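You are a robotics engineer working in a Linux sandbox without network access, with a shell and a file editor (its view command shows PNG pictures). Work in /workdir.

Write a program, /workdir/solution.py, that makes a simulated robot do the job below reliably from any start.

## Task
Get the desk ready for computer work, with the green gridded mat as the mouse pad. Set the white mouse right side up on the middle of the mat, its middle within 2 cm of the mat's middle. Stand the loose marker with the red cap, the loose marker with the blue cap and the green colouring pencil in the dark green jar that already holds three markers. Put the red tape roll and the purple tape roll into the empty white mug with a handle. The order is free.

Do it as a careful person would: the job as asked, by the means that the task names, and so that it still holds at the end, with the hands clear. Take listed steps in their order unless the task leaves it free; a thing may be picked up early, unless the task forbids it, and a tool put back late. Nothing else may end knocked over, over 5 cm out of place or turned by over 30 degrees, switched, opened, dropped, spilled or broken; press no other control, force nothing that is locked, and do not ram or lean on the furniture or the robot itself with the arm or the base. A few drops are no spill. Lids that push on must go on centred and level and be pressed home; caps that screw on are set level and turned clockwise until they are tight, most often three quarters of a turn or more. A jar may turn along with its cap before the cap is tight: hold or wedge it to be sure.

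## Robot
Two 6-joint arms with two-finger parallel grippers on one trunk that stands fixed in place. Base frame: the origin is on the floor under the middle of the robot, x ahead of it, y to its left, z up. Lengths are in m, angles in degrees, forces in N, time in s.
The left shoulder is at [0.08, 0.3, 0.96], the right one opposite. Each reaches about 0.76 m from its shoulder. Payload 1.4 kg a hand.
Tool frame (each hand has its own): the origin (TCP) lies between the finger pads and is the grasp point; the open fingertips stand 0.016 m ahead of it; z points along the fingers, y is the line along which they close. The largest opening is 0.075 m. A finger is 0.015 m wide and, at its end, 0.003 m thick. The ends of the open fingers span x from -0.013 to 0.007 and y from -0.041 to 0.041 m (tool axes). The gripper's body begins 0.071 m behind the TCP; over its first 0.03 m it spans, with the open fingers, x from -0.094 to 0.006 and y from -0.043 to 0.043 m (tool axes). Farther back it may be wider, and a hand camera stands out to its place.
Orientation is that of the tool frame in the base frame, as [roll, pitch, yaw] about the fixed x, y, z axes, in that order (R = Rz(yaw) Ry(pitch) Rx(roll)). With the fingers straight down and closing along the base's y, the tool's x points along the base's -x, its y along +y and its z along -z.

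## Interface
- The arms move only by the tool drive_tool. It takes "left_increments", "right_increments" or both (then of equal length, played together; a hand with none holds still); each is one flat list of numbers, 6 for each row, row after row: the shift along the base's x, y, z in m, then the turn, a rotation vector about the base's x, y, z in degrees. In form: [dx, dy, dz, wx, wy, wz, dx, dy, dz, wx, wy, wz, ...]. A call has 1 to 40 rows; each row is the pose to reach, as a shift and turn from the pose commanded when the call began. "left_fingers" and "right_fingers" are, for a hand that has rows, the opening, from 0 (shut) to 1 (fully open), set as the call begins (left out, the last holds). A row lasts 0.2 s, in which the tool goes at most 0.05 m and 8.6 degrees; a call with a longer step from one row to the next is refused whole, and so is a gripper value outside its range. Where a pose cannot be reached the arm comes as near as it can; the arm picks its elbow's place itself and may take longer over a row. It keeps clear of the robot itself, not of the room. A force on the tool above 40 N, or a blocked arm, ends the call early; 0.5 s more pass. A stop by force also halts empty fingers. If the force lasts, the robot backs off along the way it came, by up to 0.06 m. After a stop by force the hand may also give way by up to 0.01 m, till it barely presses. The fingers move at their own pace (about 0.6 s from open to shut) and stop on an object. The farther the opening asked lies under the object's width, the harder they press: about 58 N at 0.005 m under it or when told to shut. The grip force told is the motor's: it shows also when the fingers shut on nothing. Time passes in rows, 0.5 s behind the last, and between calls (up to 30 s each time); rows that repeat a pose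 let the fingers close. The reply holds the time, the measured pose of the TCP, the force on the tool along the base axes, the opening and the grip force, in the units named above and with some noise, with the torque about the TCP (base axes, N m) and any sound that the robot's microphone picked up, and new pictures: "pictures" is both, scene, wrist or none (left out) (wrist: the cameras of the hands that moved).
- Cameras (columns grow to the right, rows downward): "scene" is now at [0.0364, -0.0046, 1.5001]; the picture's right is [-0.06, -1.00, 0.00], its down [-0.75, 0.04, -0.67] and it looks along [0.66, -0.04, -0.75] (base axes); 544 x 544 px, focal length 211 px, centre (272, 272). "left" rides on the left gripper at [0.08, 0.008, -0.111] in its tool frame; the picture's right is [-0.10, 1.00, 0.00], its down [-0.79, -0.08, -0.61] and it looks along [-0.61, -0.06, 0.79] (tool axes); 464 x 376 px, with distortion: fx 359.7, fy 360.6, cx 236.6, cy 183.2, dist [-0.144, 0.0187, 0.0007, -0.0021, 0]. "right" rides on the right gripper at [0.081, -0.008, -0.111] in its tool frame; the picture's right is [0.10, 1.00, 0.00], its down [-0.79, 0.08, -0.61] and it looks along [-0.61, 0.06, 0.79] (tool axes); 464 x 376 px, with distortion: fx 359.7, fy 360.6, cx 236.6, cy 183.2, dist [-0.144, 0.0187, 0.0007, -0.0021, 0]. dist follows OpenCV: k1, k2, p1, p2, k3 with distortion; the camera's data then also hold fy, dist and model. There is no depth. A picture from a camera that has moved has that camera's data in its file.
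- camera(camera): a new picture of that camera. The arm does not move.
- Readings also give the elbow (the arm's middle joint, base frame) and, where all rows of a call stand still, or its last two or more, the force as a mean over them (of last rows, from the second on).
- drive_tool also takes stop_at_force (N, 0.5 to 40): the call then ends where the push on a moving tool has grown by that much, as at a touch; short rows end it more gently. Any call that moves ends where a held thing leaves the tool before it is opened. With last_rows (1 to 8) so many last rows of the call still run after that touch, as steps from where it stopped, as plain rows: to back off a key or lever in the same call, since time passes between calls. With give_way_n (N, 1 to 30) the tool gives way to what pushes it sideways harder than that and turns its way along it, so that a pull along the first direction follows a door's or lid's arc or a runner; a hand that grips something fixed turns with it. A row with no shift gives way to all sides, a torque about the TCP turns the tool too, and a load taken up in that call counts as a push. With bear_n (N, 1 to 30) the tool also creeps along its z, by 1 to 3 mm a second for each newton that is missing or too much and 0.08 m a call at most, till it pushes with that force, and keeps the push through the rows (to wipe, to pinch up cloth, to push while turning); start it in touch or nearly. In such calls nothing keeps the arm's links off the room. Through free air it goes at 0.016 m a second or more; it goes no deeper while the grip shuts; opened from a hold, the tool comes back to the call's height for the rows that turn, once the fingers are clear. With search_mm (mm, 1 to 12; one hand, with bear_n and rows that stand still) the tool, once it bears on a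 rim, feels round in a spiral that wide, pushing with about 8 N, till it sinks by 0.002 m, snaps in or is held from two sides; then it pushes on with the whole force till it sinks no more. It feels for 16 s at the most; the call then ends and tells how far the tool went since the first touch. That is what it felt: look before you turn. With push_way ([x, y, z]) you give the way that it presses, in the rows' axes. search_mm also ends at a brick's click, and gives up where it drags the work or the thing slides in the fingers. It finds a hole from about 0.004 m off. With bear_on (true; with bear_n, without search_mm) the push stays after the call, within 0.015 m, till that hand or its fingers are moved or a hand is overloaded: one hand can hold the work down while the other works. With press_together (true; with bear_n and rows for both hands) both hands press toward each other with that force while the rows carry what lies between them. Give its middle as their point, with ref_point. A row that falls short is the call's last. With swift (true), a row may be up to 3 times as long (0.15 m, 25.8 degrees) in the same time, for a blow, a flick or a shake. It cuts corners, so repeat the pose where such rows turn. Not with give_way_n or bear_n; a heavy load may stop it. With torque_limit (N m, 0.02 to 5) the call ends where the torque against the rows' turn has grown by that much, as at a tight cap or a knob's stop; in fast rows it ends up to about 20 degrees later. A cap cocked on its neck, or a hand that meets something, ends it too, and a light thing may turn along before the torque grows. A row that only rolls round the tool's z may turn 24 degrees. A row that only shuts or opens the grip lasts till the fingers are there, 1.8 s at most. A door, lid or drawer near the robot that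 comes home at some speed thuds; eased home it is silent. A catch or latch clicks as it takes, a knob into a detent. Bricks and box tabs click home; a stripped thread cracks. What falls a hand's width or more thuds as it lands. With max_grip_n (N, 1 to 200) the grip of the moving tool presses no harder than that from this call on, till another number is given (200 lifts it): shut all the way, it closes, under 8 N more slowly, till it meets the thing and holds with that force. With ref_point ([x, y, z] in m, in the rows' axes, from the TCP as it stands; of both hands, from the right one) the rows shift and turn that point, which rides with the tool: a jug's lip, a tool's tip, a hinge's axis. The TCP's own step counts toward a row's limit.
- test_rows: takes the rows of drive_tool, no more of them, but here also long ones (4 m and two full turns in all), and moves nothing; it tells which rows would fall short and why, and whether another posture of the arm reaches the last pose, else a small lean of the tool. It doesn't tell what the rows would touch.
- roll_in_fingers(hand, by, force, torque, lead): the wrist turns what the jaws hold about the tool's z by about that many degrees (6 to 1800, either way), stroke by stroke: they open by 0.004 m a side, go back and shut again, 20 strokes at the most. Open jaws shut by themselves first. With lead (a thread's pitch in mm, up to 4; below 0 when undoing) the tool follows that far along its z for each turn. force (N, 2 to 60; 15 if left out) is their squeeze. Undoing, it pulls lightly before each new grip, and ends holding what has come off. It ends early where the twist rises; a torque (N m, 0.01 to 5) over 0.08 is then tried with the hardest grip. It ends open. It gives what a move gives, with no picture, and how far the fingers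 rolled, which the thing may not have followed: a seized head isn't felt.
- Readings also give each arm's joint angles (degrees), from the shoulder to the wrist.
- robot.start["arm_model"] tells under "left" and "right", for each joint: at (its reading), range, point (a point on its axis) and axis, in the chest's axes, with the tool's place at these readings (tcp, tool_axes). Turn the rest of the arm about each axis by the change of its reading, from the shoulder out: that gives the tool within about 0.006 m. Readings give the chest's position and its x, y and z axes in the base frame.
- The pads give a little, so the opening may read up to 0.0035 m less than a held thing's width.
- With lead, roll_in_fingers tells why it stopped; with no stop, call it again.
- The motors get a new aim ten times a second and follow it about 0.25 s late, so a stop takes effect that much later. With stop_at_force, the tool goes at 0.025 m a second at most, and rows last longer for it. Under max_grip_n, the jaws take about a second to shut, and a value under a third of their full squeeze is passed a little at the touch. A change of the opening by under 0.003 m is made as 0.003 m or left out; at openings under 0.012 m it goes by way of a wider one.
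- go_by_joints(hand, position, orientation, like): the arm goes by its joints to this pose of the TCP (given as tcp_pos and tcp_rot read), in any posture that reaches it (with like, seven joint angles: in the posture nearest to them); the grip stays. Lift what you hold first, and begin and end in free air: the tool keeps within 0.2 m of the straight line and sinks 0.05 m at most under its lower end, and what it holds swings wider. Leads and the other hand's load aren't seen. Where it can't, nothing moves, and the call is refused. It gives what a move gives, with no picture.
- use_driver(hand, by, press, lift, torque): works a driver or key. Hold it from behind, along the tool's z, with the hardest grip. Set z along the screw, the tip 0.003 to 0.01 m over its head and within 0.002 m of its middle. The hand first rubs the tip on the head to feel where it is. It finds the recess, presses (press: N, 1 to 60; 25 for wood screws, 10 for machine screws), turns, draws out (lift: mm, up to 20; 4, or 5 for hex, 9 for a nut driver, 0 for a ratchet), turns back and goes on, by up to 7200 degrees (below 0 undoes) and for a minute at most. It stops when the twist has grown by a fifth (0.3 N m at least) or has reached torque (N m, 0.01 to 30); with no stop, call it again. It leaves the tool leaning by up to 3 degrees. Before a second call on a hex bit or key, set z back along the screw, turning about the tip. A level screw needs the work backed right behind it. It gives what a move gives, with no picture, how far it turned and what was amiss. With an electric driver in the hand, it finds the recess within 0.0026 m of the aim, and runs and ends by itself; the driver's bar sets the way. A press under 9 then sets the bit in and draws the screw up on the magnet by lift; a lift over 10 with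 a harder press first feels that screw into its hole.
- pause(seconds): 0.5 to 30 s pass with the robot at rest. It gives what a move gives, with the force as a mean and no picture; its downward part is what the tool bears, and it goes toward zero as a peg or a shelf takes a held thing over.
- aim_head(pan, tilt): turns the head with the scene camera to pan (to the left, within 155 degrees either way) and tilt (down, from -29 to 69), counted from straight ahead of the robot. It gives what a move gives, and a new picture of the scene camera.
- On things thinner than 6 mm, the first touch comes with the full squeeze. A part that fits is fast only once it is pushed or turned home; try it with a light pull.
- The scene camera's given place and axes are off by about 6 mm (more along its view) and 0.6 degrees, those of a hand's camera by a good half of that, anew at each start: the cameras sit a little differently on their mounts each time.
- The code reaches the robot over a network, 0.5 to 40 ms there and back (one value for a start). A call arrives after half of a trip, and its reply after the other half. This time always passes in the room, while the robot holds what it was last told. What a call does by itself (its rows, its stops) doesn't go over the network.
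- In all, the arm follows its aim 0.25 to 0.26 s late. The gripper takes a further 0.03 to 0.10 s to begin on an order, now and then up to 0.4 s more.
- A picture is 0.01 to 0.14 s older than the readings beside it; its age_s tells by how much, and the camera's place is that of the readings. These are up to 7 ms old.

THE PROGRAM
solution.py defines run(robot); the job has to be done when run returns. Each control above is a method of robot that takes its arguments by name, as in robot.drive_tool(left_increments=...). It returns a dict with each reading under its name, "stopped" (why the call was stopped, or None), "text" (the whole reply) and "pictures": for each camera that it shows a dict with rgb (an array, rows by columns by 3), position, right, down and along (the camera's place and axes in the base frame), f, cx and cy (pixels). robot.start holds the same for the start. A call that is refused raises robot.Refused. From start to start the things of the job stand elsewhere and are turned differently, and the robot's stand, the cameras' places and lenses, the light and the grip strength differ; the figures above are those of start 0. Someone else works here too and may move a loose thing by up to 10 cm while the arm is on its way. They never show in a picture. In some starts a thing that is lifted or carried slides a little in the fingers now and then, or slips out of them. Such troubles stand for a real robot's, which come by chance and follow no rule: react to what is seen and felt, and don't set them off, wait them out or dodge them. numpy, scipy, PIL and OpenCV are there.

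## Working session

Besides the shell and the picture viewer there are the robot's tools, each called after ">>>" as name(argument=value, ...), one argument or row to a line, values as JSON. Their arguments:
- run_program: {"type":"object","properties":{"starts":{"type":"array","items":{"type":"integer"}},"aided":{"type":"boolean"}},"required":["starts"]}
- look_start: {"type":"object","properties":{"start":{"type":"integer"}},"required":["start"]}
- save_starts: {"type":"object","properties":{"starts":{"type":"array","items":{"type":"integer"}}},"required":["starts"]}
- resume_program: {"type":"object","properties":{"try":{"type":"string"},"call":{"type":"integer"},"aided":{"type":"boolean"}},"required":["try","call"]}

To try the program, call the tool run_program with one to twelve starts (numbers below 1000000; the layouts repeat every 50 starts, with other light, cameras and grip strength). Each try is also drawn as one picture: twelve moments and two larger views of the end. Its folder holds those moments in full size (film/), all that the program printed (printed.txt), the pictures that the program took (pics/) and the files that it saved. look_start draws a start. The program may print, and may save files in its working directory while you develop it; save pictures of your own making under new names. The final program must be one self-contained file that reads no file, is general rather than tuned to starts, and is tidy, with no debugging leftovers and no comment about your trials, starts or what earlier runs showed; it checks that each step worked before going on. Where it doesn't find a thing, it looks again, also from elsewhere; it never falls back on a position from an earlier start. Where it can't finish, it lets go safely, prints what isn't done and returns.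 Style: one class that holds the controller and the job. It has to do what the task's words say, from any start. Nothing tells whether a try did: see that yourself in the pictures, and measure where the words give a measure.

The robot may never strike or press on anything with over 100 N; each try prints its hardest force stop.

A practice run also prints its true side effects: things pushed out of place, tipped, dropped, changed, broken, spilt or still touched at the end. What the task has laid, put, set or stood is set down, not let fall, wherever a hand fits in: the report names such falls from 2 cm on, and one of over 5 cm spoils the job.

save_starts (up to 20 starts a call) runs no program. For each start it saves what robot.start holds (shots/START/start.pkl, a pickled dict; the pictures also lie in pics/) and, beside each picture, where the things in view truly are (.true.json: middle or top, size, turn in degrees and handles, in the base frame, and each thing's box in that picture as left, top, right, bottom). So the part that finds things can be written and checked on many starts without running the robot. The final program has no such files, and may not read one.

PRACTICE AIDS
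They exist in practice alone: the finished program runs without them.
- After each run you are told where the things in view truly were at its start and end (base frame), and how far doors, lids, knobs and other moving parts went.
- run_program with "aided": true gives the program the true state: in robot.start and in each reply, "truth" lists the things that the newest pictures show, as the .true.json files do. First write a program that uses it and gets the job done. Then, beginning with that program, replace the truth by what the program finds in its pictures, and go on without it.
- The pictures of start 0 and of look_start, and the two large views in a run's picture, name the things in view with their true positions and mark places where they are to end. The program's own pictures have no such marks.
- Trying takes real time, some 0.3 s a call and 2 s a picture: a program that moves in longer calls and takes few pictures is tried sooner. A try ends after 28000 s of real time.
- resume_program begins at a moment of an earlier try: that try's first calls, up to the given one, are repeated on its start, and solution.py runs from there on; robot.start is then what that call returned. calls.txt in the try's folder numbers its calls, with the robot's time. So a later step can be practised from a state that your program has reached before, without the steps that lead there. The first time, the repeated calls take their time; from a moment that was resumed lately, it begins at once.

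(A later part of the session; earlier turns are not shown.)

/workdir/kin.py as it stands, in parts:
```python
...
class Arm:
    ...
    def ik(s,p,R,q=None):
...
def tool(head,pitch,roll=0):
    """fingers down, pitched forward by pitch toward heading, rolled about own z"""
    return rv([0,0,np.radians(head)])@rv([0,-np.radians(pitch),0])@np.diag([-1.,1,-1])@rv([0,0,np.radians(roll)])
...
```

View /workdir/runs/003_start0/film.png

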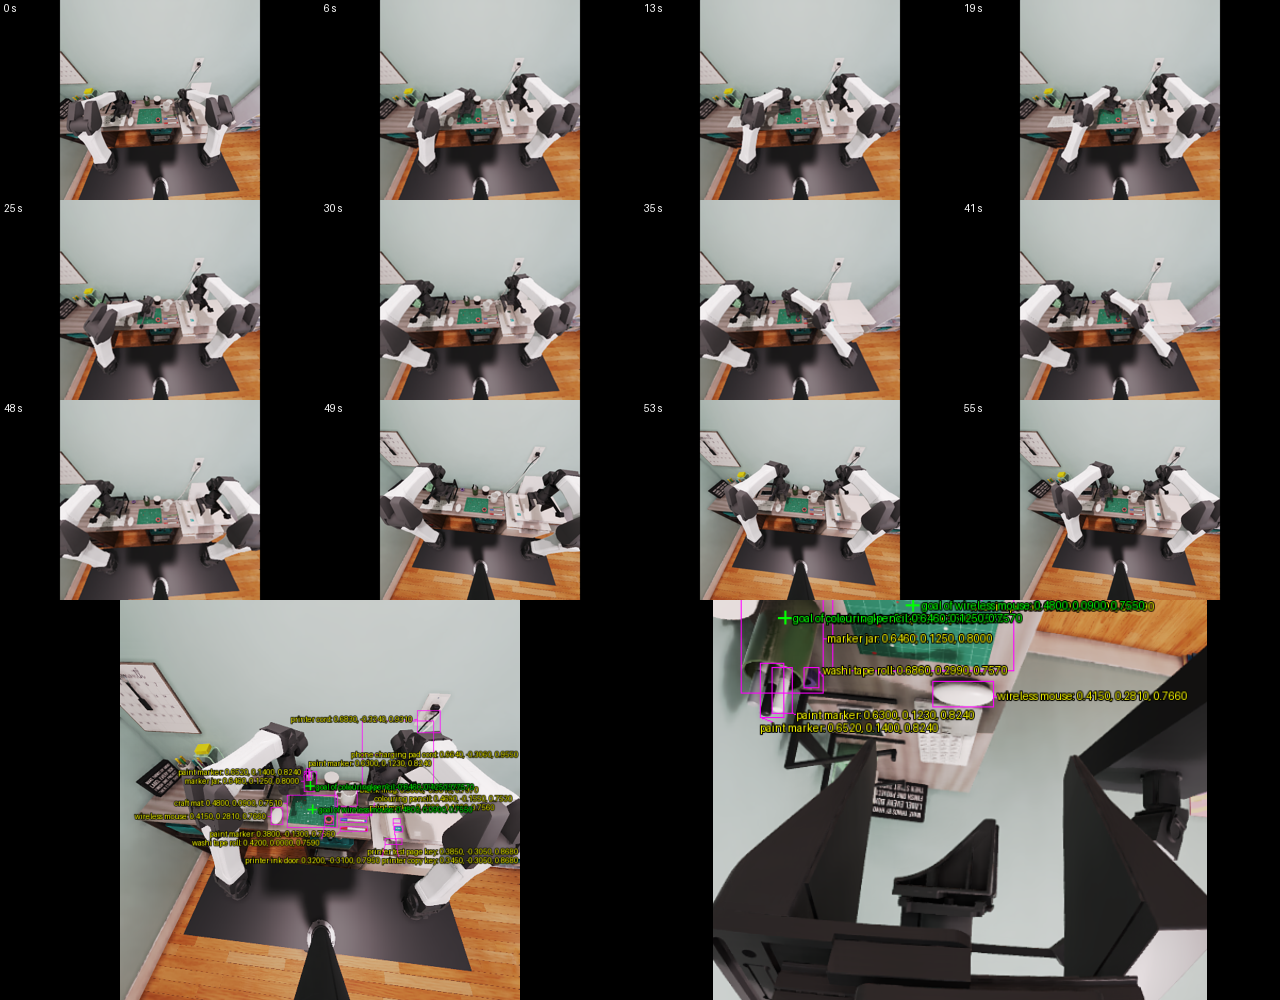

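```bash
cd /workdir && python3 - <<'E'
import pickle,cv2,numpy as np
L=pickle.load(open('runs/003_start0/log.pkl','rb'))
def g(i,h): return L[i][2]['pictures'][h]['rgb'][...,::-1]
a=np.hstack([g(6,'left'),g(8,'left'),g(12,'left')])
z=g(45,'right')[190:330,130:303]; z=cv2.resize((255*(z/255.)**0.5).astype(np.uint8),(464,376),interpolation=cv2.INTER_CUBIC)
b=np.hstack([g(18,'left'),g(37,'right'),z])
cv2.imwrite('v/a.png',np.vstack([a,b]))
E
cat > reach.py <<'E'
from kin import *
st=pickle.load(open('shots/0/start.pkl','rb'))
A=Arm(st['arm_model']['left'],np.array(st['chest position']))
# max radial distance (from J1 axis) by height, pitch, roll
for roll in (0,90):
  print('roll',roll,' pitch:',[-20,-10,0,10,20,30,45,60,75,90,105])
  for z in (0.77,0.80,0.85,0.90,0.95,1.0,1.05):
    o=''
    for pit in (-20,-10,0,10,20,30,45,60,75,90,105):
        ok=[];q=None
        for r in np.arange(0.2,0.82,0.01):
            q2,e=A.ik(np.array([0.06+r,0.3,z]),tool(0,pit,roll),q)
            if e<1e-3: ok.append(r);q=q2
        o+=f' {min(ok):.2f}-{max(ok):.2f}' if ok else '     -    '
    print(z,o)
E
python3 reach.py
```

```text
roll 0  pitch: [-20, -10, 0, 10, 20, 30, 45, 60, 75, 90, 105]
0.77  0.20-0.40 0.20-0.44 0.20-0.49 0.20-0.53 0.20-0.57 0.20-0.61 0.25-0.67 0.31-0.72 0.45-0.75 0.58-0.75 0.66-0.73
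0.8  0.20-0.39 0.20-0.44 0.20-0.48 0.20-0.52 0.20-0.57 0.20-0.61 0.24-0.67 0.30-0.72 0.42-0.75 0.56-0.76 0.66-0.74
0.85  0.20-0.37 0.20-0.42 0.20-0.47 0.20-0.51 0.20-0.56 0.20-0.60 0.20-0.66 0.28-0.72 0.34-0.75 0.53-0.77 0.65-0.76
0.9  0.20-0.33 0.20-0.39 0.20-0.45 0.20-0.50 0.20-0.54 0.20-0.59 0.20-0.65 0.20-0.71 0.32-0.75 0.47-0.77 0.62-0.77
0.95  0.20-0.26 0.20-0.34 0.20-0.41 0.20-0.47 0.20-0.52 0.20-0.57 0.20-0.64 0.20-0.70 0.22-0.74 0.34-0.77 0.58-0.77
1.0      -     0.20-0.23 0.20-0.35 0.20-0.43 0.20-0.49 0.20-0.54 0.20-0.61 0.20-0.68 0.20-0.73 0.24-0.77 0.51-0.78
1.05      -         -         -     0.20-0.36 0.20-0.45 0.20-0.50 0.20-0.58 0.20-0.66 0.20-0.72 0.22-0.75 0.32-0.77
roll 90  pitch: [-20, -10, 0, 10, 20, 30, 45, 60, 75, 90, 105]
0.77  0.20-0.44 0.20-0.48 0.20-0.53 0.20-0.57 0.20-0.61 0.22-0.65 0.27-0.70 0.36-0.73 0.49-0.75 0.59-0.73 0.65-0.70
0.8  0.20-0.42 0.20-0.48 0.20-0.52 0.20-0.57 0.20-0.61 0.20-0.65 0.27-0.70 0.33-0.74 0.47-0.75 0.58-0.75 0.65-0.71
0.85  0.20-0.40 0.20-0.46 0.20-0.51 0.20-0.56 0.20-0.60 0.20-0.64 0.24-0.70 0.31-0.74 0.42-0.76 0.56-0.76 0.64-0.73
0.9  0.20-0.35 0.20-0.43 0.20-0.49 0.20-0.54 0.20-0.59 0.20-0.63 0.20-0.69 0.28-0.74 0.34-0.76 0.52-0.77 0.63-0.75
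0.95  0.20-0.26 0.20-0.37 0.20-0.45 0.20-0.52 0.20-0.57 0.20-0.61 0.20-0.68 0.20-0.73 0.32-0.76 0.45-0.77 0.60-0.76
1.0      -         -     0.20-0.39 0.20-0.48 0.20-0.54 0.20-0.59 0.20-0.66 0.20-0.71 0.20-0.75 0.33-0.77 0.56-0.76
1.05      -         -         -     0.20-0.41 0.20-0.50 0.20-0.56 0.20-0.63 0.20-0.69 0.20-0.74 0.22-0.76 0.48-0.76
```

View /workdir/v/a.png

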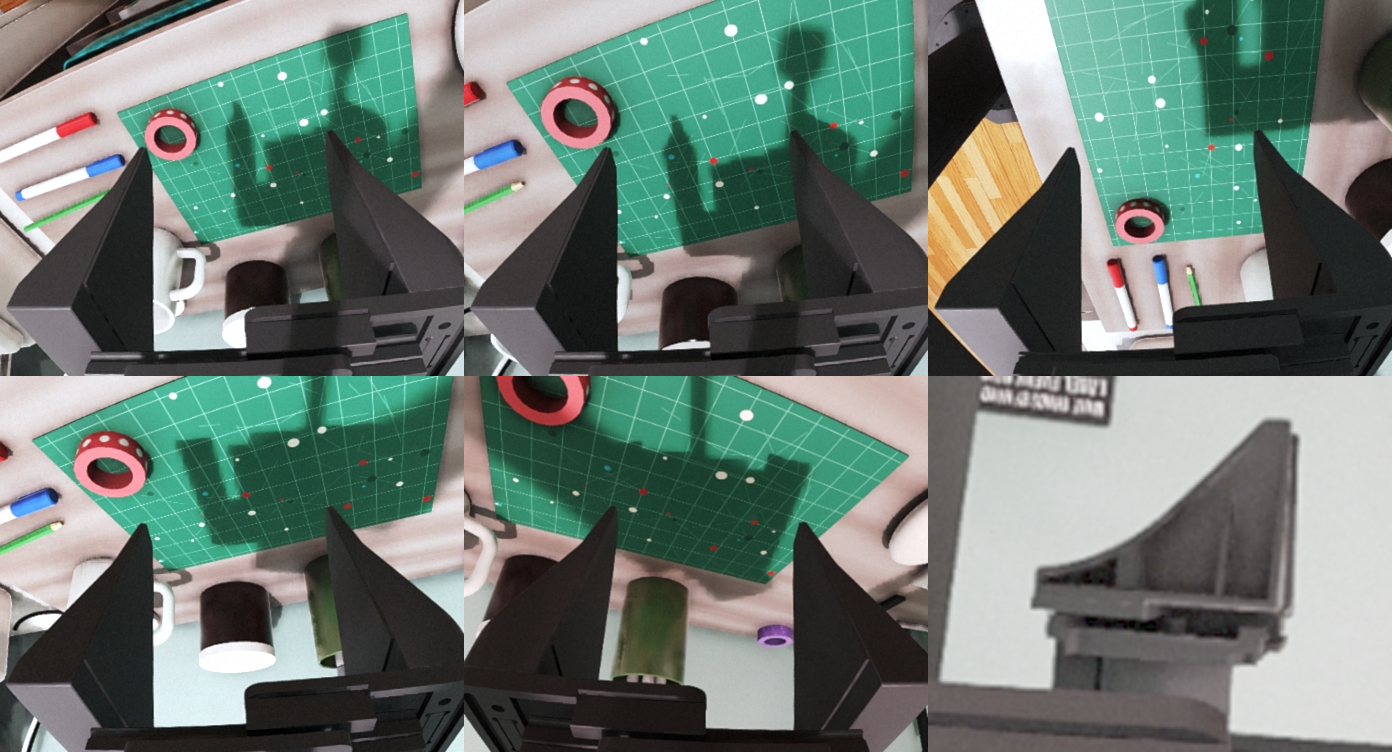

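```bash
cd /workdir && cat > kin.py <<'E'
import numpy as np, pickle, cv2
from scipy.spatial.transform import Rotation as Rot
def rv(v): return cv2.Rodrigues(np.asarray(v,float))[0]
def logr(R): return Rot.from_matrix(R).as_rotvec()
def unit(v): v=np.asarray(v,float); return v/np.linalg.norm(v)
J=[0,1,3,4,5,6]
def wrap(a): return (a+np.pi)%(2*np.pi)-np.pi
class Arm:
    def __init__(s,m,chest):
        s.q0=np.radians(m['at'])[J]; s.lim=np.radians(m['range'])[J]
        s.p=np.array(m['point'])[J]+chest; s.a=np.array([unit(m['axis'][j]) for j in J])
        s.t=np.array(m['tcp'])+chest
        u,_,v=np.linalg.svd(np.array(m['tool_axes']).T); s.R=u@v
        s.sg=np.sign(s.a[0,2])
        q=np.radians([0,0,90,90,90,0]); s.t,s.R,s.p,s.a=s.fk(q,True); s.q0=q
        W=np.array([s.p[5,0],s.p[5,1],s.p[4,2]])
        s.w=s.R.T@(W-s.t); s.l0=s.p[1,0]-s.p[0,0]; s.l1=np.linalg.norm(s.p[2]-s.p[1]); f=s.p[3]-s.p[2]
        s.l2=np.linalg.norm(f); s.dl=np.arctan2(f[2],f[0]); s.l3=np.linalg.norm(W-s.p[3])
    def fk(s,q,full=False):
        R=np.eye(3);t=np.zeros(3);P=[];A=[]
        for i in range(6):
            P.append(R@s.p[i]+t);A.append(R@s.a[i])
            r=rv(s.a[i]*(q[i]-s.q0[i]))
            t=t+R@(s.p[i]-r@s.p[i]);R=R@r
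        if full: return R@s.t+t,R@s.R,np.array(P),np.array(A)
        return R@s.t+t,R@s.R
    def ik(s,p,R):
        W=p+R@s.w; d=W-s.p[0]; az=np.arctan2(d[1],d[0])
        Q=rv([0,0,-az])@R; z=Q[:,2]
        lean=np.arctan2(z[0],-z[2]); side=np.arcsin(np.clip(z[1],-1,1))
        x=(rv([-side,0,0])@rv([0,lean,0])@Q)[:,0]; roll=np.arctan2(x[1],-x[0])
        r=np.hypot(d[0],d[1])-s.l0-s.l3*np.sin(lean); h=W[2]-s.p[1,2]+s.l3*np.cos(lean)
        c=(r*r+h*h-s.l1**2-s.l2**2)/(2*s.l1*s.l2)
        if abs(c)>1: return None
        b=np.arccos(c); q2=np.arctan2(r,h)-np.arctan2(s.l2*np.sin(b),s.l1+s.l2*c); q4=b+s.dl
        q=np.array([s.sg*az,q2,q4,np.pi-lean-q2-q4,np.pi/2-s.sg*side,s.sg*roll])
        return q if np.all((q>=s.lim[:,0])&(q<=s.lim[:,1])) else None
def tool(head,pitch,roll=0):
    """fingers down, pitched forward by pitch toward heading, rolled about own z"""
    return rv([0,0,np.radians(head)])@rv([0,-np.radians(pitch),0])@np.diag([-1.,1,-1])@rv([0,0,np.radians(roll)])
def rpose(r,h): return np.array(r[h+'_tcp_pos']),Rot.from_euler('xyz',r[h+'_tcp_rot'],degrees=True).as_matrix()
class Ctl:
    def __init__(s,robot):
        s.r=robot; s.last=robot.start; s.log=[('start',{},robot.start)]
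        s.A={h:Arm(robot.start['arm_model'][h],np.array(robot.start['chest position'])) for h in('left','right')}
        s.cmd={h:s.pose(h) for h in s.A}
    def call(s,name,**k):
        r=getattr(s.r,name)(**k); s.last={**s.last,**r}; s.log.append((name,k,s.last))
        if 'out of reach' in r['text']: print([l for l in r['text'].split('\n') if 'out of reach' in l])
        return r
    def pose(s,h): return rpose(s.last,h)
    def q(s,h): return np.radians(s.last[h+'_joint angles'])[J]
    def rows(s,h,poses,fingers=None,**k):
        p0,R0=s.cmd[h]
        k[h+'_increments']=[float(x) for p,R in poses for x in np.r_[p-p0,np.degrees(logr(R@R0.T))]]
        if fingers is not None: k[h+'_fingers']=fingers
        r=s.call('drive_tool',**k)
        s.cmd[h]=s.pose(h) if r['stopped'] or 'out of reach' in r['text'] else poses[-1]
        return r
    def lin(s,h,p,R=None,step=0.04,hold=0,**k):
        p0,R0=s.cmd[h]; d=np.array(p)-p0; w=np.zeros(3) if R is None else logr(R@R0.T)
        n=int(max(1,np.ceil(np.linalg.norm(d)/step),np.ceil(np.degrees(np.linalg.norm(w))/8)))
        return s.rows(h,[(p0+d*min(1,(i+1)/n),rv(w*min(1,(i+1)/n))@R0) for i in range(n+hold)],**k)
    def jmove(s,h,p,R,hold=0,**k):
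        A=s.A[h]; q1=A.ik(np.array(p),R); q0=A.ik(*s.cmd[h])
        if q0 is None: q0=s.q(h)
        for n in range(1,41):
            P=[s.cmd[h]]+[A.fk(q0+(q1-q0)*(i+1)/n) for i in range(n)]
            if all(np.linalg.norm(a[0]-b[0])<0.045 and np.linalg.norm(logr(a[1]@b[1].T))<0.14 for a,b in zip(P,P[1:])): break
        return s.rows(h,P[1:]+[P[-1]]*hold,**k)
    def save(s): pickle.dump(s.log,open('log.pkl','wb'))
E
python3 - <<'E'
from kin import *
L=pickle.load(open('runs/003_start0/log.pkl','rb'))
st=L[0][2]
for h in('left','right'):
    A=Arm(st['arm_model'][h],np.array(st['chest position']))
    print(A.w,A.l0,A.l1,A.l2,A.l3,np.degrees(A.dl))
    E=[]
    for n,k,r in L[:-1]:
        q=np.radians(r[h+'_joint angles'])[J]; p,R=A.fk(q); p1,R1=rpose(r,h); q2=A.ik(p,R)
        E.append([np.linalg.norm(p-p1)*1000,np.degrees(np.linalg.norm(logr(R@R1.T))),0 if q2 is None else np.degrees(np.abs(q2-q).max())])
    print(np.max(E,0))
E
cat > e2.py <<'E'
def run(robot):
    c=Ctl(robot); rng=np.random.default_rng(1)
    mat=np.array([t for t in robot.start['truth'] if t['name']=='craft mat'][0]['centre'])
    try:
        c.jmove('right',[0.30,-0.42,1.0],tool(-25,10)); c.jmove('left',[0.30,0.42,1.0],tool(25,10))
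        for pan,tilt in((5,55),(5,25),(35,40),(-25,40)): c.call('aim_head',pan=pan,tilt=tilt)
        for h,sg in(('left',1),('right',-1)):
            n=0
            while n<24:
                hd=np.degrees(np.arctan2(mat[1]-sg*.3,mat[0]-.06))
                R=tool(hd,rng.uniform(-10,40),0)@rv([np.radians(rng.uniform(-35,35)),0,0])@rv([0,0,np.radians(rng.uniform(-110,110))])
                al=R@unit([-.45,0,.89]); dist=rng.uniform(.22,.36)
                p=mat+np.r_[rng.uniform(-.03,.03,2),0]-al*dist-R@[.08,0,-.111]
                q=c.A[h].ik(p,R)
                if q is None or q[3]>1.45 or q[2]<0.6 or p[2]<0.88 or p[0]>0.55 or al[2]>-.45: continue
                n+=1
                c.jmove(h,p,R,hold=1,pictures='wrist'); a,B=c.pose(h)
                print(h,np.round(p,3),'err mm',np.round((a-p)*1000,1),'deg',np.round(np.degrees(logr(B@R.T)),1),'dq',np.round(np.degrees(c.q(h)-q),1),'F',c.last[h+'_wrist_force'],c.last['stopped'])
            c.jmove(h,[0.30,sg*0.42,1.0],tool(sg*25,10))
            for f in (0.6,0.3,0.15,0.0): c.lin(h,c.cmd[h][0],hold=3,fingers=f,pictures='wrist')
    finally: c.save()
E
python3 -c "
import pickle
L=pickle.load(open('runs/003_start0/log.pkl','rb')); print(type(L[0][2]['truth']), str(L[0][2]['truth'])[:300])"
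cat kin.py e2.py > solution.py
```

```text
[-4.40173964e-02  8.32397841e-05 -1.66319603e-01] 0.020000241271759034 0.2639466991648122 0.2522391127482017 0.07394496890463047 13.75989520660326
[0.95800672 0.16155054 0.03622652]
[-4.40197529e-02  2.78268118e-05 -1.66348299e-01] 0.020024162066674706 0.2639964014906265 0.25229653188262424 0.07395243343190827 13.756317545014497
[0.82171169 0.15697409 0.22253352]
<class 'list'> [{'name': 'wireless mouse', 'centre': [0.415, 0.281, 0.766], 'size': [0.058, 0.095, 0.033], 'yaw': -85.0, 'tilt': 0, 'foot_top_z': [0.75, 0.783]}, {'name': 'craft mat', 'centre': [0.48, 0.09, 0.751], 'size': [0.26, 0.19, 0.002], 'yaw': 90.0, 'tilt': 0, 'foot_top_z': [0.75, 0.752]}, {'name': 'paint m
```

>>> run_program(
  starts=[2,14],
  aided=true,
)

```text
start 2: the program ran to its end; ended at 149 s after 64 calls; force stops 0; side effects: none; picture: runs/004_start2/film.png
truly, at the start (base frame, m): wireless mouse middle [0.416, 0.21, 0.766], turned -85.0 degrees; craft mat middle [0.48, 0.04, 0.751], turned 90.0 degrees; paint marker middle [0.367, -0.175, 0.756], turned 83.0 degrees; marker jar middle [0.693, 0.079, 0.8], turned 87.0 degrees; paint marker middle [0.442, -0.186, 0.756], turned 84.0 degrees; colouring pencil middle [0.48, -0.179, 0.753], turned 90.0 degrees; washi tape roll middle [0.42, -0.05, 0.759], turned 90.0 degrees; blank mug middle [0.56, -0.131, 0.797], turned 90.0 degrees; washi tape roll middle [0.588, 0.22, 0.757], turned -12.0 degrees; printer copy key middle [0.345, -0.355, 0.868], slid to -0.0 (shut 0.0, open 0.002); printer test page key middle [0.385, -0.355, 0.868], slid to -0.0 (shut 0.0, open 0.002); printer ink door middle [0.32, -0.36, 0.795], turned to 0.0 degrees (shut 0.0, open 70.0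); keyboard enter key middle [0.437, 0.34, 0.763], slid to -0.0 (shut 0.0, open 0.002); keyboard delete key middle [0.484, 0.335, 0.763], slid to -0.0 (shut 0.0, open 0.002); keyboard p key middle [0.46, 0.386, 0.763], slid to -0.0 (shut 0.0, open 0.002); keyboard l key middle [0.437, 0.405, 0.763], slid to -0.0 (shut 0.0, open 0.002)
truly, at the end (base frame, m): wireless mouse middle [0.416, 0.21, 0.766], turned -85.0 degrees; craft mat middle [0.48, 0.04, 0.751], turned 90.0 degrees; paint marker middle [0.367, -0.175, 0.756], turned 83.0 degrees; marker jar middle [0.693, 0.079, 0.8], turned 87.0 degrees; paint marker middle [0.442, -0.186, 0.756], turned 84.0 degrees; colouring pencil middle [0.48, -0.179, 0.753], turned 90.0 degrees; washi tape roll middle [0.42, -0.05, 0.759], turned 90.0 degrees; blank mug middle [0.56, -0.131, 0.797], turned 90.0 degrees; washi tape roll middle [0.588, 0.22, 0.757], turned -12.0 degrees; printer copy key middle [0.345, -0.355, 0.868], slid to -0.0 (shut 0.0, open 0.002); printer test page key middle [0.385, -0.355, 0.868], slid to -0.0 (shut 0.0, open 0.002); printer ink door middle [0.32, -0.36, 0.795], turned to 0.0 degrees (shut 0.0, open 70.0); printer lid middle [0.431, -0.558, 0.875], turned to -0.0 degrees (shut 0.0, open 85.0); keyboard m key middle [0.413, 0.45, 0.763], slid to -0.0 (shut 0.0, open 0.002); keyboard space key middle [0.39, 0.505, 0.763], slid to -0.0 (shut 0.0, open 0.002); keyboard n key middle [0.413, 0.476, 0.763], slid to -0.0 (shut 0.0, open 0.002)
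truly, parts that move: printer copy key slides from 0 (shut) to 2 (open) mm: -0 at the start, -0 to -0 on the way, -0 at the end; printer test page key slides from 0 (shut) to 2 (open) mm: -0 at the start, -0 to -0 on the way, -0 at the end; printer ink door turns from 0 (shut) to 70 (open) degrees: 0 at the start, 0 to 0 on the way, 0 at the end; keyboard enter key slides from 0 (shut) to 2 (open) mm: -0 at the start, -0 to -0 on the way, -0 at the end; keyboard delete key slides from 0 (shut) to 2 (open) mm: -0 at the start, -0 to -0 on the way, -0 at the end; keyboard p key slides from 0 (shut) to 2 (open) mm: -0 at the start, -0 to -0 on the way, -0 at the end; keyboard l key slides from 0 (shut) to 2 (open) mm: -0 at the start, -0 to -0 on the way, -0 at the end; keyboard zero key slides from 0 (shut) to 2 (open) mm: -0 at the start, -0 to -0 on the way, -0 at the end
08 -0.007  0.912] err mm [-0.1 -1.   0.6] deg [-0.2 -0.5  0. ] dq [ 0.  -0.4  0.2 -0.1  0.4 -0.3] F [-2.9, -0.5, 0.6] None
right [ 0.461 -0.043  0.962] err mm [-0.4  1.   3.7] deg [ 0.2 -0.3  0.1] dq [ 0.1 -0.3 -0.2  0.2 -0.1 -0. ] F [-3.4, 0.3, -1.1] None
right [ 0.415 -0.039  0.937] err mm [ 0.6 -0.9 -6.4] deg [-0.4  0.9 -0.6] dq [-0.3  1.2 -0.5  0.4 -0.3  0.4] F [5.2, 3.6, 1.5] None
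right [0.394 0.019 0.917] err mm [-0.5  0.2  3.4] deg [-0.1 -0.3  0.6] dq [ 0.2 -0.1 -0.5  0.5  0.3 -0.4] F [-7.0, -5.5, -2.4] None
right [ 0.387 -0.057  0.922] err mm [-0.2 -1.3 -3.9] deg [-0.2  0.6 -0.4] dq [-0.2  0.5  0.1  0.1 -0.3  0.2] F [3.7, 3.4, 0.8] None
right [0.324 0.009 0.894] err mm [ 0.5 -1.2 -2.8] deg [-0.6  0.3 -0. ] dq [-0.1  0.4 -0.2  0.4  0.2 -0.2] F [2.8, 2.0, -0.3] None
right [0.407 0.021 0.884] err mm [ 1.2 -0.8  3. ] deg [ 0.6  0.1 -0.6] dq [-0.3 -0.2 -0.5  0.4 -0.4  0.3] F [1.9, 0.8, 0.8] None
right [0.413 0.039 0.927] err mm [-0.8  0.2 -5.8] deg [-0.9  0.2  0.5] dq [ 0.3  0.8 -0.2  0.1  0.5 -0.3] F [0.8, 2.2, -0.6] None
right [ 0.404 -0.057  0.915] err mm [ 1.1  0.9 -5.3] deg [-0.7  0.5 -0.1] dq [ 0.2  0.9 -0.5  0.1  0.6  0.2] F [4.6, -0.2, 0.4] None
right [ 0.323 -0.02   0.907] err mm [ 3.   0.8 -3.3] deg [ 0.1  0.3 -0.5] dq [-0.3  0.9 -0.4 -0.3 -0.2  0.3] F [2.6, 1.1, -0.4] None
right [ 0.408 -0.042  0.902] err mm [-2.  -2.5  1.1] deg [ 0.3  0.2 -0.3] dq [-0.1 -0.7  0.6  0.1 -0.2  0.3] F [-1.6, -2.8, 0.1] None
right [ 0.425 -0.041  0.889] err mm [-2.   0.4  1.8] deg [-0.4 -0.6  0.3] dq [ 0.3 -0.7  0.5 -0.1  0.5 -0.2] F [-7.2, -2.1, -0.7] None
right [ 0.417 -0.149  0.881] err mm [-0.1  0.5 -5.6] deg [-0.4  0.6 -0.3] dq [ 0.2  0.8 -0.  -0.4  0.4  0.5] F [1.8, 0.0, -2.1] None
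right [ 0.448 -0.002  0.887] err mm [-0.4  0.6  3.4] deg [ 0.5 -0.   0.3] dq [-0.1 -0.6  0.3 -0.1 -0.4 -0.3] F [-5.5, -5.6, -2.2] None
right [ 0.427 -0.04   0.904] err mm [-0.5  0.2 -5.5] deg [-0.9  0.2  0.4] dq [ 0.2  0.9 -0.5  0.5  0.7 -0.5] F [5.4, 0.6, -0.7] None
right [0.384 0.003 0.901] err mm [-0.2 -2.2 -7. ] deg [-0.3  1.  -0.3] dq [-0.4  0.9  0.2  0.  -0.6  0.1] F [0.4, -0.8, -1.4] None
right [ 0.467 -0.07   0.921] err mm [-0.7 -1.   4.8] deg [ 0.2 -0.6 -0.1] dq [-0.  -1.3  1.1 -0.5  0.1  0.1] F [-4.7, -2.9, -1.4] None
right [0.371 0.035 0.934] err mm [ 1.2 -1.  -3.1] deg [-0.5  0.7  0.2] dq [-0.3  0.8 -0.7  0.7 -0.2 -0.3] F [2.9, 1.4, -0.3] None
right [0.333 0.065 0.886] err mm [0.9 1.  5.8] deg [ 0.3 -0.2  0.4] dq [-0.1 -0.6 -0.4  0.5 -0.3 -0.5] F [0.8, 0.0, 1.0] None

start 14: the program ran to its end; ended at 149 s after 64 calls; force stops 0; side effects: none; picture: runs/004_start14/film.png
truly, at the start (base frame, m): wireless mouse middle [0.417, 0.25, 0.766], turned -85.0 degrees; craft mat middle [0.48, 0.04, 0.751], turned 90.0 degrees; paint marker middle [0.361, -0.16, 0.756], turned 111.0 degrees; marker jar middle [0.622, 0.094, 0.8], turned -85.0 degrees; paint marker middle [0.43, -0.18, 0.756], turned 90.0 degrees; colouring pencil middle [0.48, -0.179, 0.753], turned 90.0 degrees; washi tape roll middle [0.42, -0.05, 0.759], turned 90.0 degrees; blank mug middle [0.56, -0.131, 0.797], turned 90.0 degrees; washi tape roll middle [0.514, 0.243, 0.757], turned -82.0 degrees; printer copy key middle [0.345, -0.355, 0.868], slid to -0.0 (shut 0.0, open 0.002); printer test page key middle [0.385, -0.355, 0.868], slid to -0.0 (shut 0.0, open 0.002); printer ink door middle [0.32, -0.36, 0.795], turned to 0.0 degrees (shut 0.0, open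 70.0); keyboard enter key middle [0.437, 0.34, 0.763], slid to -0.0 (shut 0.0, open 0.002); keyboard delete key middle [0.484, 0.335, 0.763], slid to -0.0 (shut 0.0, open 0.002); keyboard p key middle [0.46, 0.386, 0.763], slid to -0.0 (shut 0.0, open 0.002); keyboard l key middle [0.437, 0.405, 0.763], slid to -0.0 (shut 0.0, open 0.002)
truly, at the end (base frame, m): wireless mouse middle [0.417, 0.25, 0.766], turned -85.0 degrees; craft mat middle [0.48, 0.04, 0.751], turned 90.0 degrees; paint marker middle [0.361, -0.16, 0.756], turned 111.0 degrees; marker jar middle [0.622, 0.094, 0.8], turned -85.0 degrees; paint marker middle [0.43, -0.18, 0.756], turned 90.0 degrees; colouring pencil middle [0.48, -0.179, 0.753], turned 90.0 degrees; washi tape roll middle [0.42, -0.05, 0.759], turned 90.0 degrees; blank mug middle [0.56, -0.131, 0.797], turned 90.0 degrees; washi tape roll middle [0.514, 0.243, 0.757], turned -82.0 degrees; printer copy key middle [0.345, -0.355, 0.868], slid to -0.0 (shut 0.0, open 0.002); printer test page key middle [0.385, -0.355, 0.868], slid to -0.0 (shut 0.0, open 0.002); printer ink door middle [0.32, -0.36, 0.795], turned to 0.0 degrees (shut 0.0, open 70.0); printer lid middle [0.431, -0.558, 0.875], turned to -0.0 degrees (shut 0.0, open 85.0); keyboard m key middle [0.413, 0.45, 0.763], slid to -0.0 (shut 0.0, open 0.002); printer middle [0.472, -0.525, 0.835], turned -90.0 degrees; keyboard space key middle [0.39, 0.505, 0.763], slid to -0.0 (shut 0.0, open 0.002)
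truly, parts that move: printer copy key slides from 0 (shut) to 2 (open) mm: -0 at the start, -0 to -0 on the way, -0 at the end; printer test page key slides from 0 (shut) to 2 (open) mm: -0 at the start, -0 to -0 on the way, -0 at the end; printer ink door turns from 0 (shut) to 70 (open) degrees: 0 at the start, 0 to 0 on the way, 0 at the end; keyboard enter key slides from 0 (shut) to 2 (open) mm: -0 at the start, -0 to -0 on the way, -0 at the end; keyboard delete key slides from 0 (shut) to 2 (open) mm: -0 at the start, -0 to -0 on the way, -0 at the end; keyboard p key slides from 0 (shut) to 2 (open) mm: -0 at the start, -0 to -0 on the way, -0 at the end; keyboard l key slides from 0 (shut) to 2 (open) mm: -0 at the start, -0 to -0 on the way, -0 at the end; keyboard zero key slides from 0 (shut) to 2 (open) mm: -0 at the start, -0 to -0 on the way, -0 at the end
t [ 0.408 -0.007  0.912] err mm [ 1.  -0.9  0.9] deg [-0.2 -0.6  0.2] dq [-0.1 -0.2 -0.  -0.1  0.2 -0.5] F [-3.8, -1.2, 0.4] None
right [ 0.461 -0.043  0.962] err mm [-2.8  1.3  2.7] deg [ 0.2 -0.3 -0.1] dq [ 0.2 -1.4  1.9 -1.1 -0.   0.5] F [-4.4, -1.1, 0.1] None
right [ 0.415 -0.039  0.937] err mm [ 0.7 -0.8 -5.5] deg [-0.1  0.7 -0.5] dq [-0.2  0.8 -0.3 -0.  -0.4  0.4] F [3.6, 5.5, -0.3] None
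right [0.394 0.019 0.917] err mm [-1.1  0.1  3.8] deg [ 0.2 -0.7  0.7] dq [ 0.3 -1.   0.9 -0.6  0.3 -0.4] F [-6.7, -4.6, -1.6] None
right [ 0.387 -0.057  0.922] err mm [ 0.4 -1.5 -3.4] deg [-0.3  0.7 -0.4] dq [-0.3  0.7 -0.4  0.4 -0.3  0.2] F [5.7, 5.2, 0.7] None
right [0.324 0.009 0.894] err mm [ 0.7 -1.6 -3.8] deg [-0.6  0.2 -0.1] dq [-0.2  0.5  0.   0.   0.2 -0.3] F [2.7, 1.5, -1.9] None
right [0.407 0.021 0.884] err mm [ 1.5 -1.1  3.2] deg [ 0.7 -0.2 -0.4] dq [-0.3 -0.6  0.2 -0.3 -0.2  0.1] F [-4.4, -7.2, -1.0] None
right [0.413 0.039 0.927] err mm [-2.3  0.1 -9.8] deg [-0.9  0.8  0.4] dq [ 0.2  0.9  0.7 -0.3  0.1 -0.2] F [3.4, 4.2, -0.3] None
right [ 0.404 -0.057  0.915] err mm [ 1.1 -0.1 -5.3] deg [-0.5  0.5 -0.1] dq [ 0.   0.9 -0.3 -0.   0.4 -0. ] F [5.2, 1.4, -0.9] None
right [ 0.323 -0.02   0.907] err mm [ 3.2  2.8 -1. ] deg [ 0.6  0.  -0.5] dq [-0.3  0.7 -0.3 -0.7 -0.4  0.5] F [1.8, 1.7, -0.6] None
right [ 0.408 -0.042  0.902] err mm [-2.4 -2.7 -0.2] deg [ 0.3  0.7 -0.3] dq [-0.3 -0.5  0.5  0.2 -0.7  0.4] F [-2.1, -2.8, 0.2] None
right [ 0.425 -0.041  0.889] err mm [-0.8 -0.4  1.9] deg [-0.2 -0.6  0.2] dq [ 0.1 -0.5  0.2 -0.1  0.4 -0.3] F [-5.2, -0.8, 0.5] None
right [ 0.417 -0.149  0.881] err mm [ 1.8  1.5 -4.5] deg [-0.3  0.3 -0. ] dq [ 0.3  0.9 -0.4 -0.4  0.4  0.4] F [5.0, 0.8, -0.8] None
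right [ 0.448 -0.002  0.887] err mm [2.2 0.5 3.6] deg [ 0.6 -0.2  0.3] dq [-0.2 -0.1 -0.6  0.1 -0.4 -0.5] F [2.7, 1.7, 0.3] None
right [ 0.427 -0.04   0.904] err mm [-0.1  0.3 -6.4] deg [-0.4  0.6  0.2] dq [ 0.1  1.1 -0.4  0.1  0.2 -0.2] F [4.8, 1.3, -1.0] None
right [0.384 0.003 0.901] err mm [-0.4 -0.9 -7.9] deg [-0.2  0.6 -0.3] dq [-0.2  0.8  0.4 -0.6 -0.3  0.2] F [-0.2, -1.5, -2.3] None
right [ 0.467 -0.07   0.921] err mm [-0.9 -1.2  4.1] deg [ 0.2 -0.4 -0.2] dq [ 0.  -1.2  1.2 -0.6  0.1  0.2] F [6.7, 4.6, 3.5] None
right [0.371 0.035 0.934] err mm [ 0.8 -1.2 -3.7] deg [-0.3  0.4  0. ] dq [-0.2  0.6 -0.1 -0.  -0.2 -0.2] F [3.4, 2.8, 0.1] None
right [0.333 0.065 0.886] err mm [1.5 1.3 3.7] deg [0.6 0.1 0.4] dq [-0.3 -0.3 -0.2 -0.3 -0.7 -0.5] F [-0.1, -0.9, 1.3] None
```

```bash
cd /workdir && python3 - <<'E'
import pickle,cv2,numpy as np
L=pickle.load(open('runs/004_start2/log.pkl','rb'))
ims=[]
for i in (3,4,5,6):
    p=L[i][2]['pictures']['scene']
    xs=np.arange(0.85,0.25,-0.0013); ys=np.arange(0.45,-0.45,-0.0013)
    X,Y=np.meshgrid(xs,ys,indexing='ij'); P=np.stack([X,Y,X*0+0.752],-1)-p['position']
    z=P@p['along']; u=p['cx']+p['f']*(P@p['right'])/z; v=p['cy']+p['f']*(P@p['down'])/z
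    im=cv2.remap(p['rgb'][...,::-1].copy(),u.astype('f4')-.5,v.astype('f4')-.5,cv2.INTER_CUBIC)
    c=np.array([[(0.45-y)/0.0013,(0.85-x)/0.0013] for x,y in((.385,-.09),(.575,-.09),(.575,.17),(.385,.17))])
    cv2.polylines(im,[c.round().astype(int)],True,(0,255,255),1)
    ims.append(im); print(L[i][2]['head pan, tilt'],p['position'],p['along'])
cv2.imwrite('v/a.png',np.vstack([np.hstack(ims[:2]),np.hstack(ims[2:])]))
E
```

```text
[5.0, 55.0] [0.0292 0.0066 1.4908] [ 0.5717  0.0498 -0.8189]
[5.0, 25.0] [0.0511 0.0085 1.5371] [ 0.9031  0.0787 -0.4222]
[35.1, 40.0] [0.0272 0.0515 1.5125] [ 0.6271  0.4402 -0.6427]
[-25.0, 40.0] [ 0.0351 -0.0377  1.5125] [ 0.6946 -0.3233 -0.6427]
```

View /workdir/v/a.png

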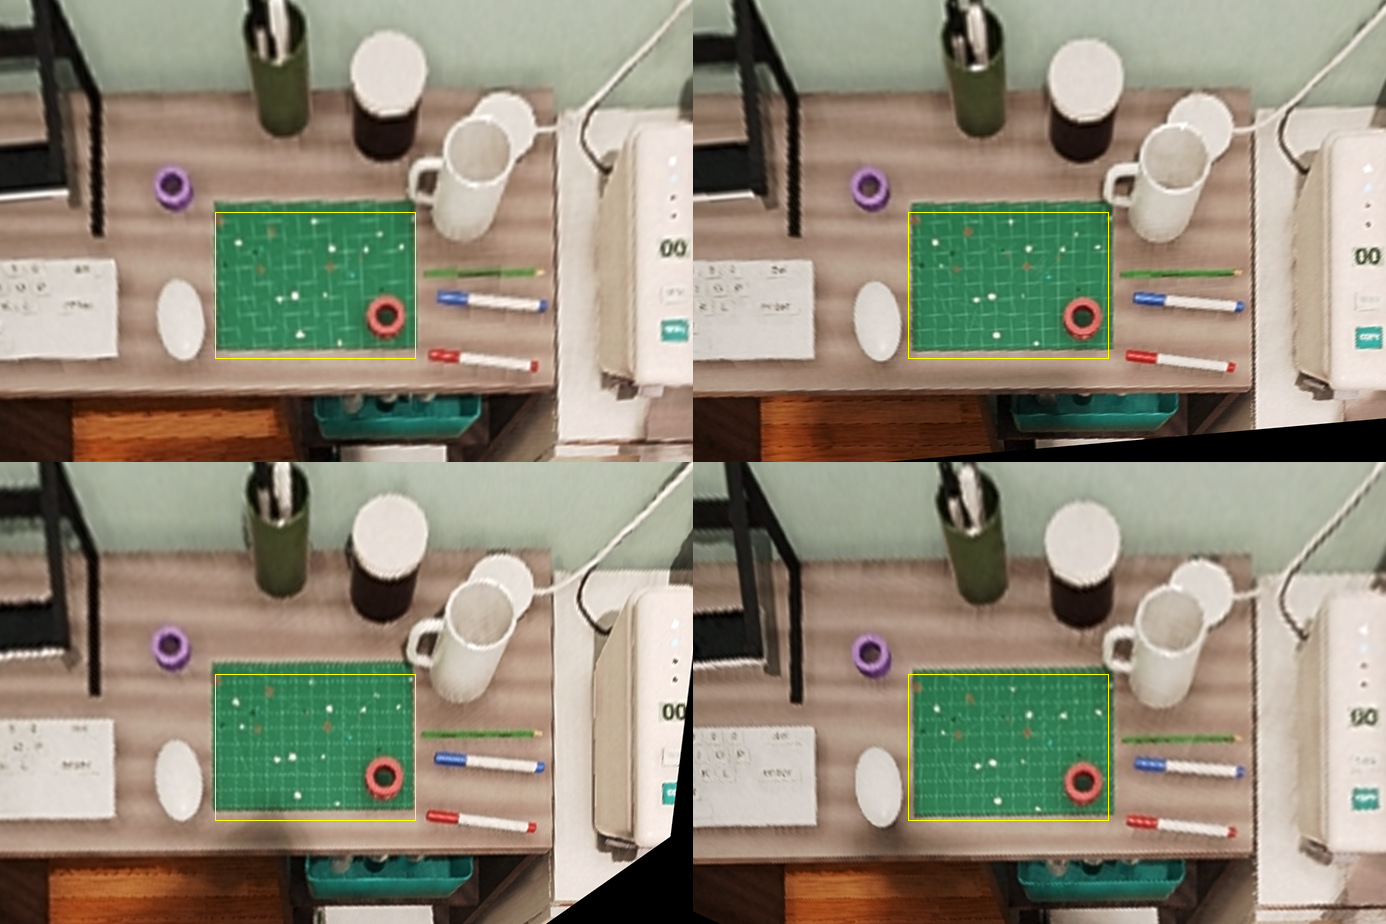

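```bash
cd /workdir && cat > vis.py <<'E'
from kin import *
from scipy import ndimage as ndi
from scipy.optimize import least_squares
class View:
    def __init__(s,p):
        s.rgb=np.ascontiguousarray(p['rgb']); s.p=np.array(p['position'],float)
        u,_,v=np.linalg.svd(np.array([p['right'],p['down'],p['along']]).T); s.R=u@v
        s.K=np.array([[p['f'],0,p['cx']-.5],[0,p.get('fy',p['f']),p['cy']-.5],[0,0,1]]); s.d=np.array(p.get('dist',np.zeros(5)),float)
    def cam(s,uv):
        n=cv2.undistortPointsIter(np.asarray(uv,float).reshape(-1,1,2),s.K,s.d,None,None,(3,20,1e-6)).reshape(-1,2)
        return np.c_[n,np.ones(len(n))]
    def rays(s,uv): return s.cam(uv)@s.R.T
    def plane(s,uv,z):
        r=s.rays(uv); return s.p+r*((z-s.p[2])/r[:,2:3])
    def proj(s,P):
        P=np.asarray(P,float); c=(P-s.p)@s.R; z=np.maximum(c[...,2],1e-3); x=c[...,0]/z; y=c[...,1]/z
        r=np.minimum(x*x+y*y,2.0); k1,k2,p1,p2,k3=s.d; g=1+r*(k1+r*(k2+r*k3))
        return np.stack([s.K[0,0]*(x*g+2*p1*x*y+p2*(r+2*x*x))+s.K[0,2],s.K[1,1]*(y*g+p1*(r+2*y*y)+2*p2*x*y)+s.K[1,2]],-1)
def matmask(rgb):
    f=cv2.GaussianBlur(rgb.astype('f4'),(0,0),1.5); r,g,b=f[...,0],f[...,1],f[...,2]
    return ((g-r)>0.25*g+3)&(b>0.8*r)&(g>b)&(b>0.4*g)
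def ridges(v):
    m=matmask(v.rgb); m=cv2.morphologyEx(m.astype('u1'),cv2.MORPH_CLOSE,np.ones((5,5))); m=cv2.erode(m,np.ones((7,7)))>0
    g=np.log(v.rgb.astype('f4').mean(2)+10)
    D=lambda a,b: ndi.gaussian_filter(g,1.3,order=(a,b))
    gx,gy,xx,yy,xy=D(0,1),D(1,0),D(0,2),D(2,0),D(1,1)
    h=np.hypot((xx-yy)/2,xy); l1=(xx+yy)/2-h; l2=(xx+yy)/2+h
    a=0.5*np.arctan2(-2*xy,yy-xx); nx,ny=np.cos(a),np.sin(a); t=-(gx*nx+gy*ny)/np.minimum(l1,-1e-9)
    k=m&(l1<-0.015)&(np.abs(l2)<0.3*-l1)&(np.abs(t)<0.5)
    y,x=np.nonzero(k); n=np.c_[nx[k],ny[k]]
    return np.c_[x,y]+n*t[k][:,None],n[:,::-1]*[1,-1]
def gridrot(v,uv,tan,M):
    a=v.cam(uv); n=np.cross(a,v.cam(uv+tan)); n/=np.linalg.norm(n,axis=1)[:,None]
    R=M.T@v.R
    for sc in (.15,.1,.07,.05,.05,.04,.04):
        w=n@R.T; ax=np.argmin(np.abs(w[:,:2]),1); e=np.eye(3)[ax]; r=(w*e).sum(1)
        Jm=np.cross(w,e); W=1/(1+(r/sc)**2)**2
        R=rv(-np.linalg.solve(Jm.T@(Jm*W[:,None])+1e-2*np.eye(3),Jm.T@(W*r)))@R
    return R,a,ax,np.abs(r)<0.08
E
python3 - <<'E'
from vis import *
L=pickle.load(open('runs/003_start0/log.pkl','rb'))
v=View(L[6][2]['pictures']['left'])
uv,tan=ridges(v); R,a,ax,ok=gridrot(v,uv,tan,np.eye(3)); print(len(uv),ok.sum(),np.degrees(logr(R@v.R.T)))
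tcp=np.array(L[6][2]['left_tcp_pos']); v.p=tcp+R@v.R.T@(v.p-tcp); v.R=R
s=0.0003
X,Y=np.meshgrid(np.arange(.6,.36,-s),np.arange(.25,-.07,-s),indexing='ij'); q=v.proj(np.stack([X,Y,X*0+.752],-1)).astype('f4')
im=cv2.remap(v.rgb[...,::-1].copy(),q[...,0],q[...,1],cv2.INTER_CUBIC)
c=np.array([[(0.25-y)/s,(0.6-x)/s] for x,y in((.385,-.04),(.575,-.04),(.575,.22),(.385,.22))])
cv2.polylines(im,[c.round().astype(int)],True,(0,255,255),1)
for P in v.plane(uv[ok],.752): cv2.circle(im,(int((.25-P[1])/s),int((.6-P[0])/s)),1,(255,0,255),-1)
cv2.imwrite('v/a.png',im)
E
```

```text
2509 1822 [ 0.21896108 -1.50398641 -3.85086194]
```

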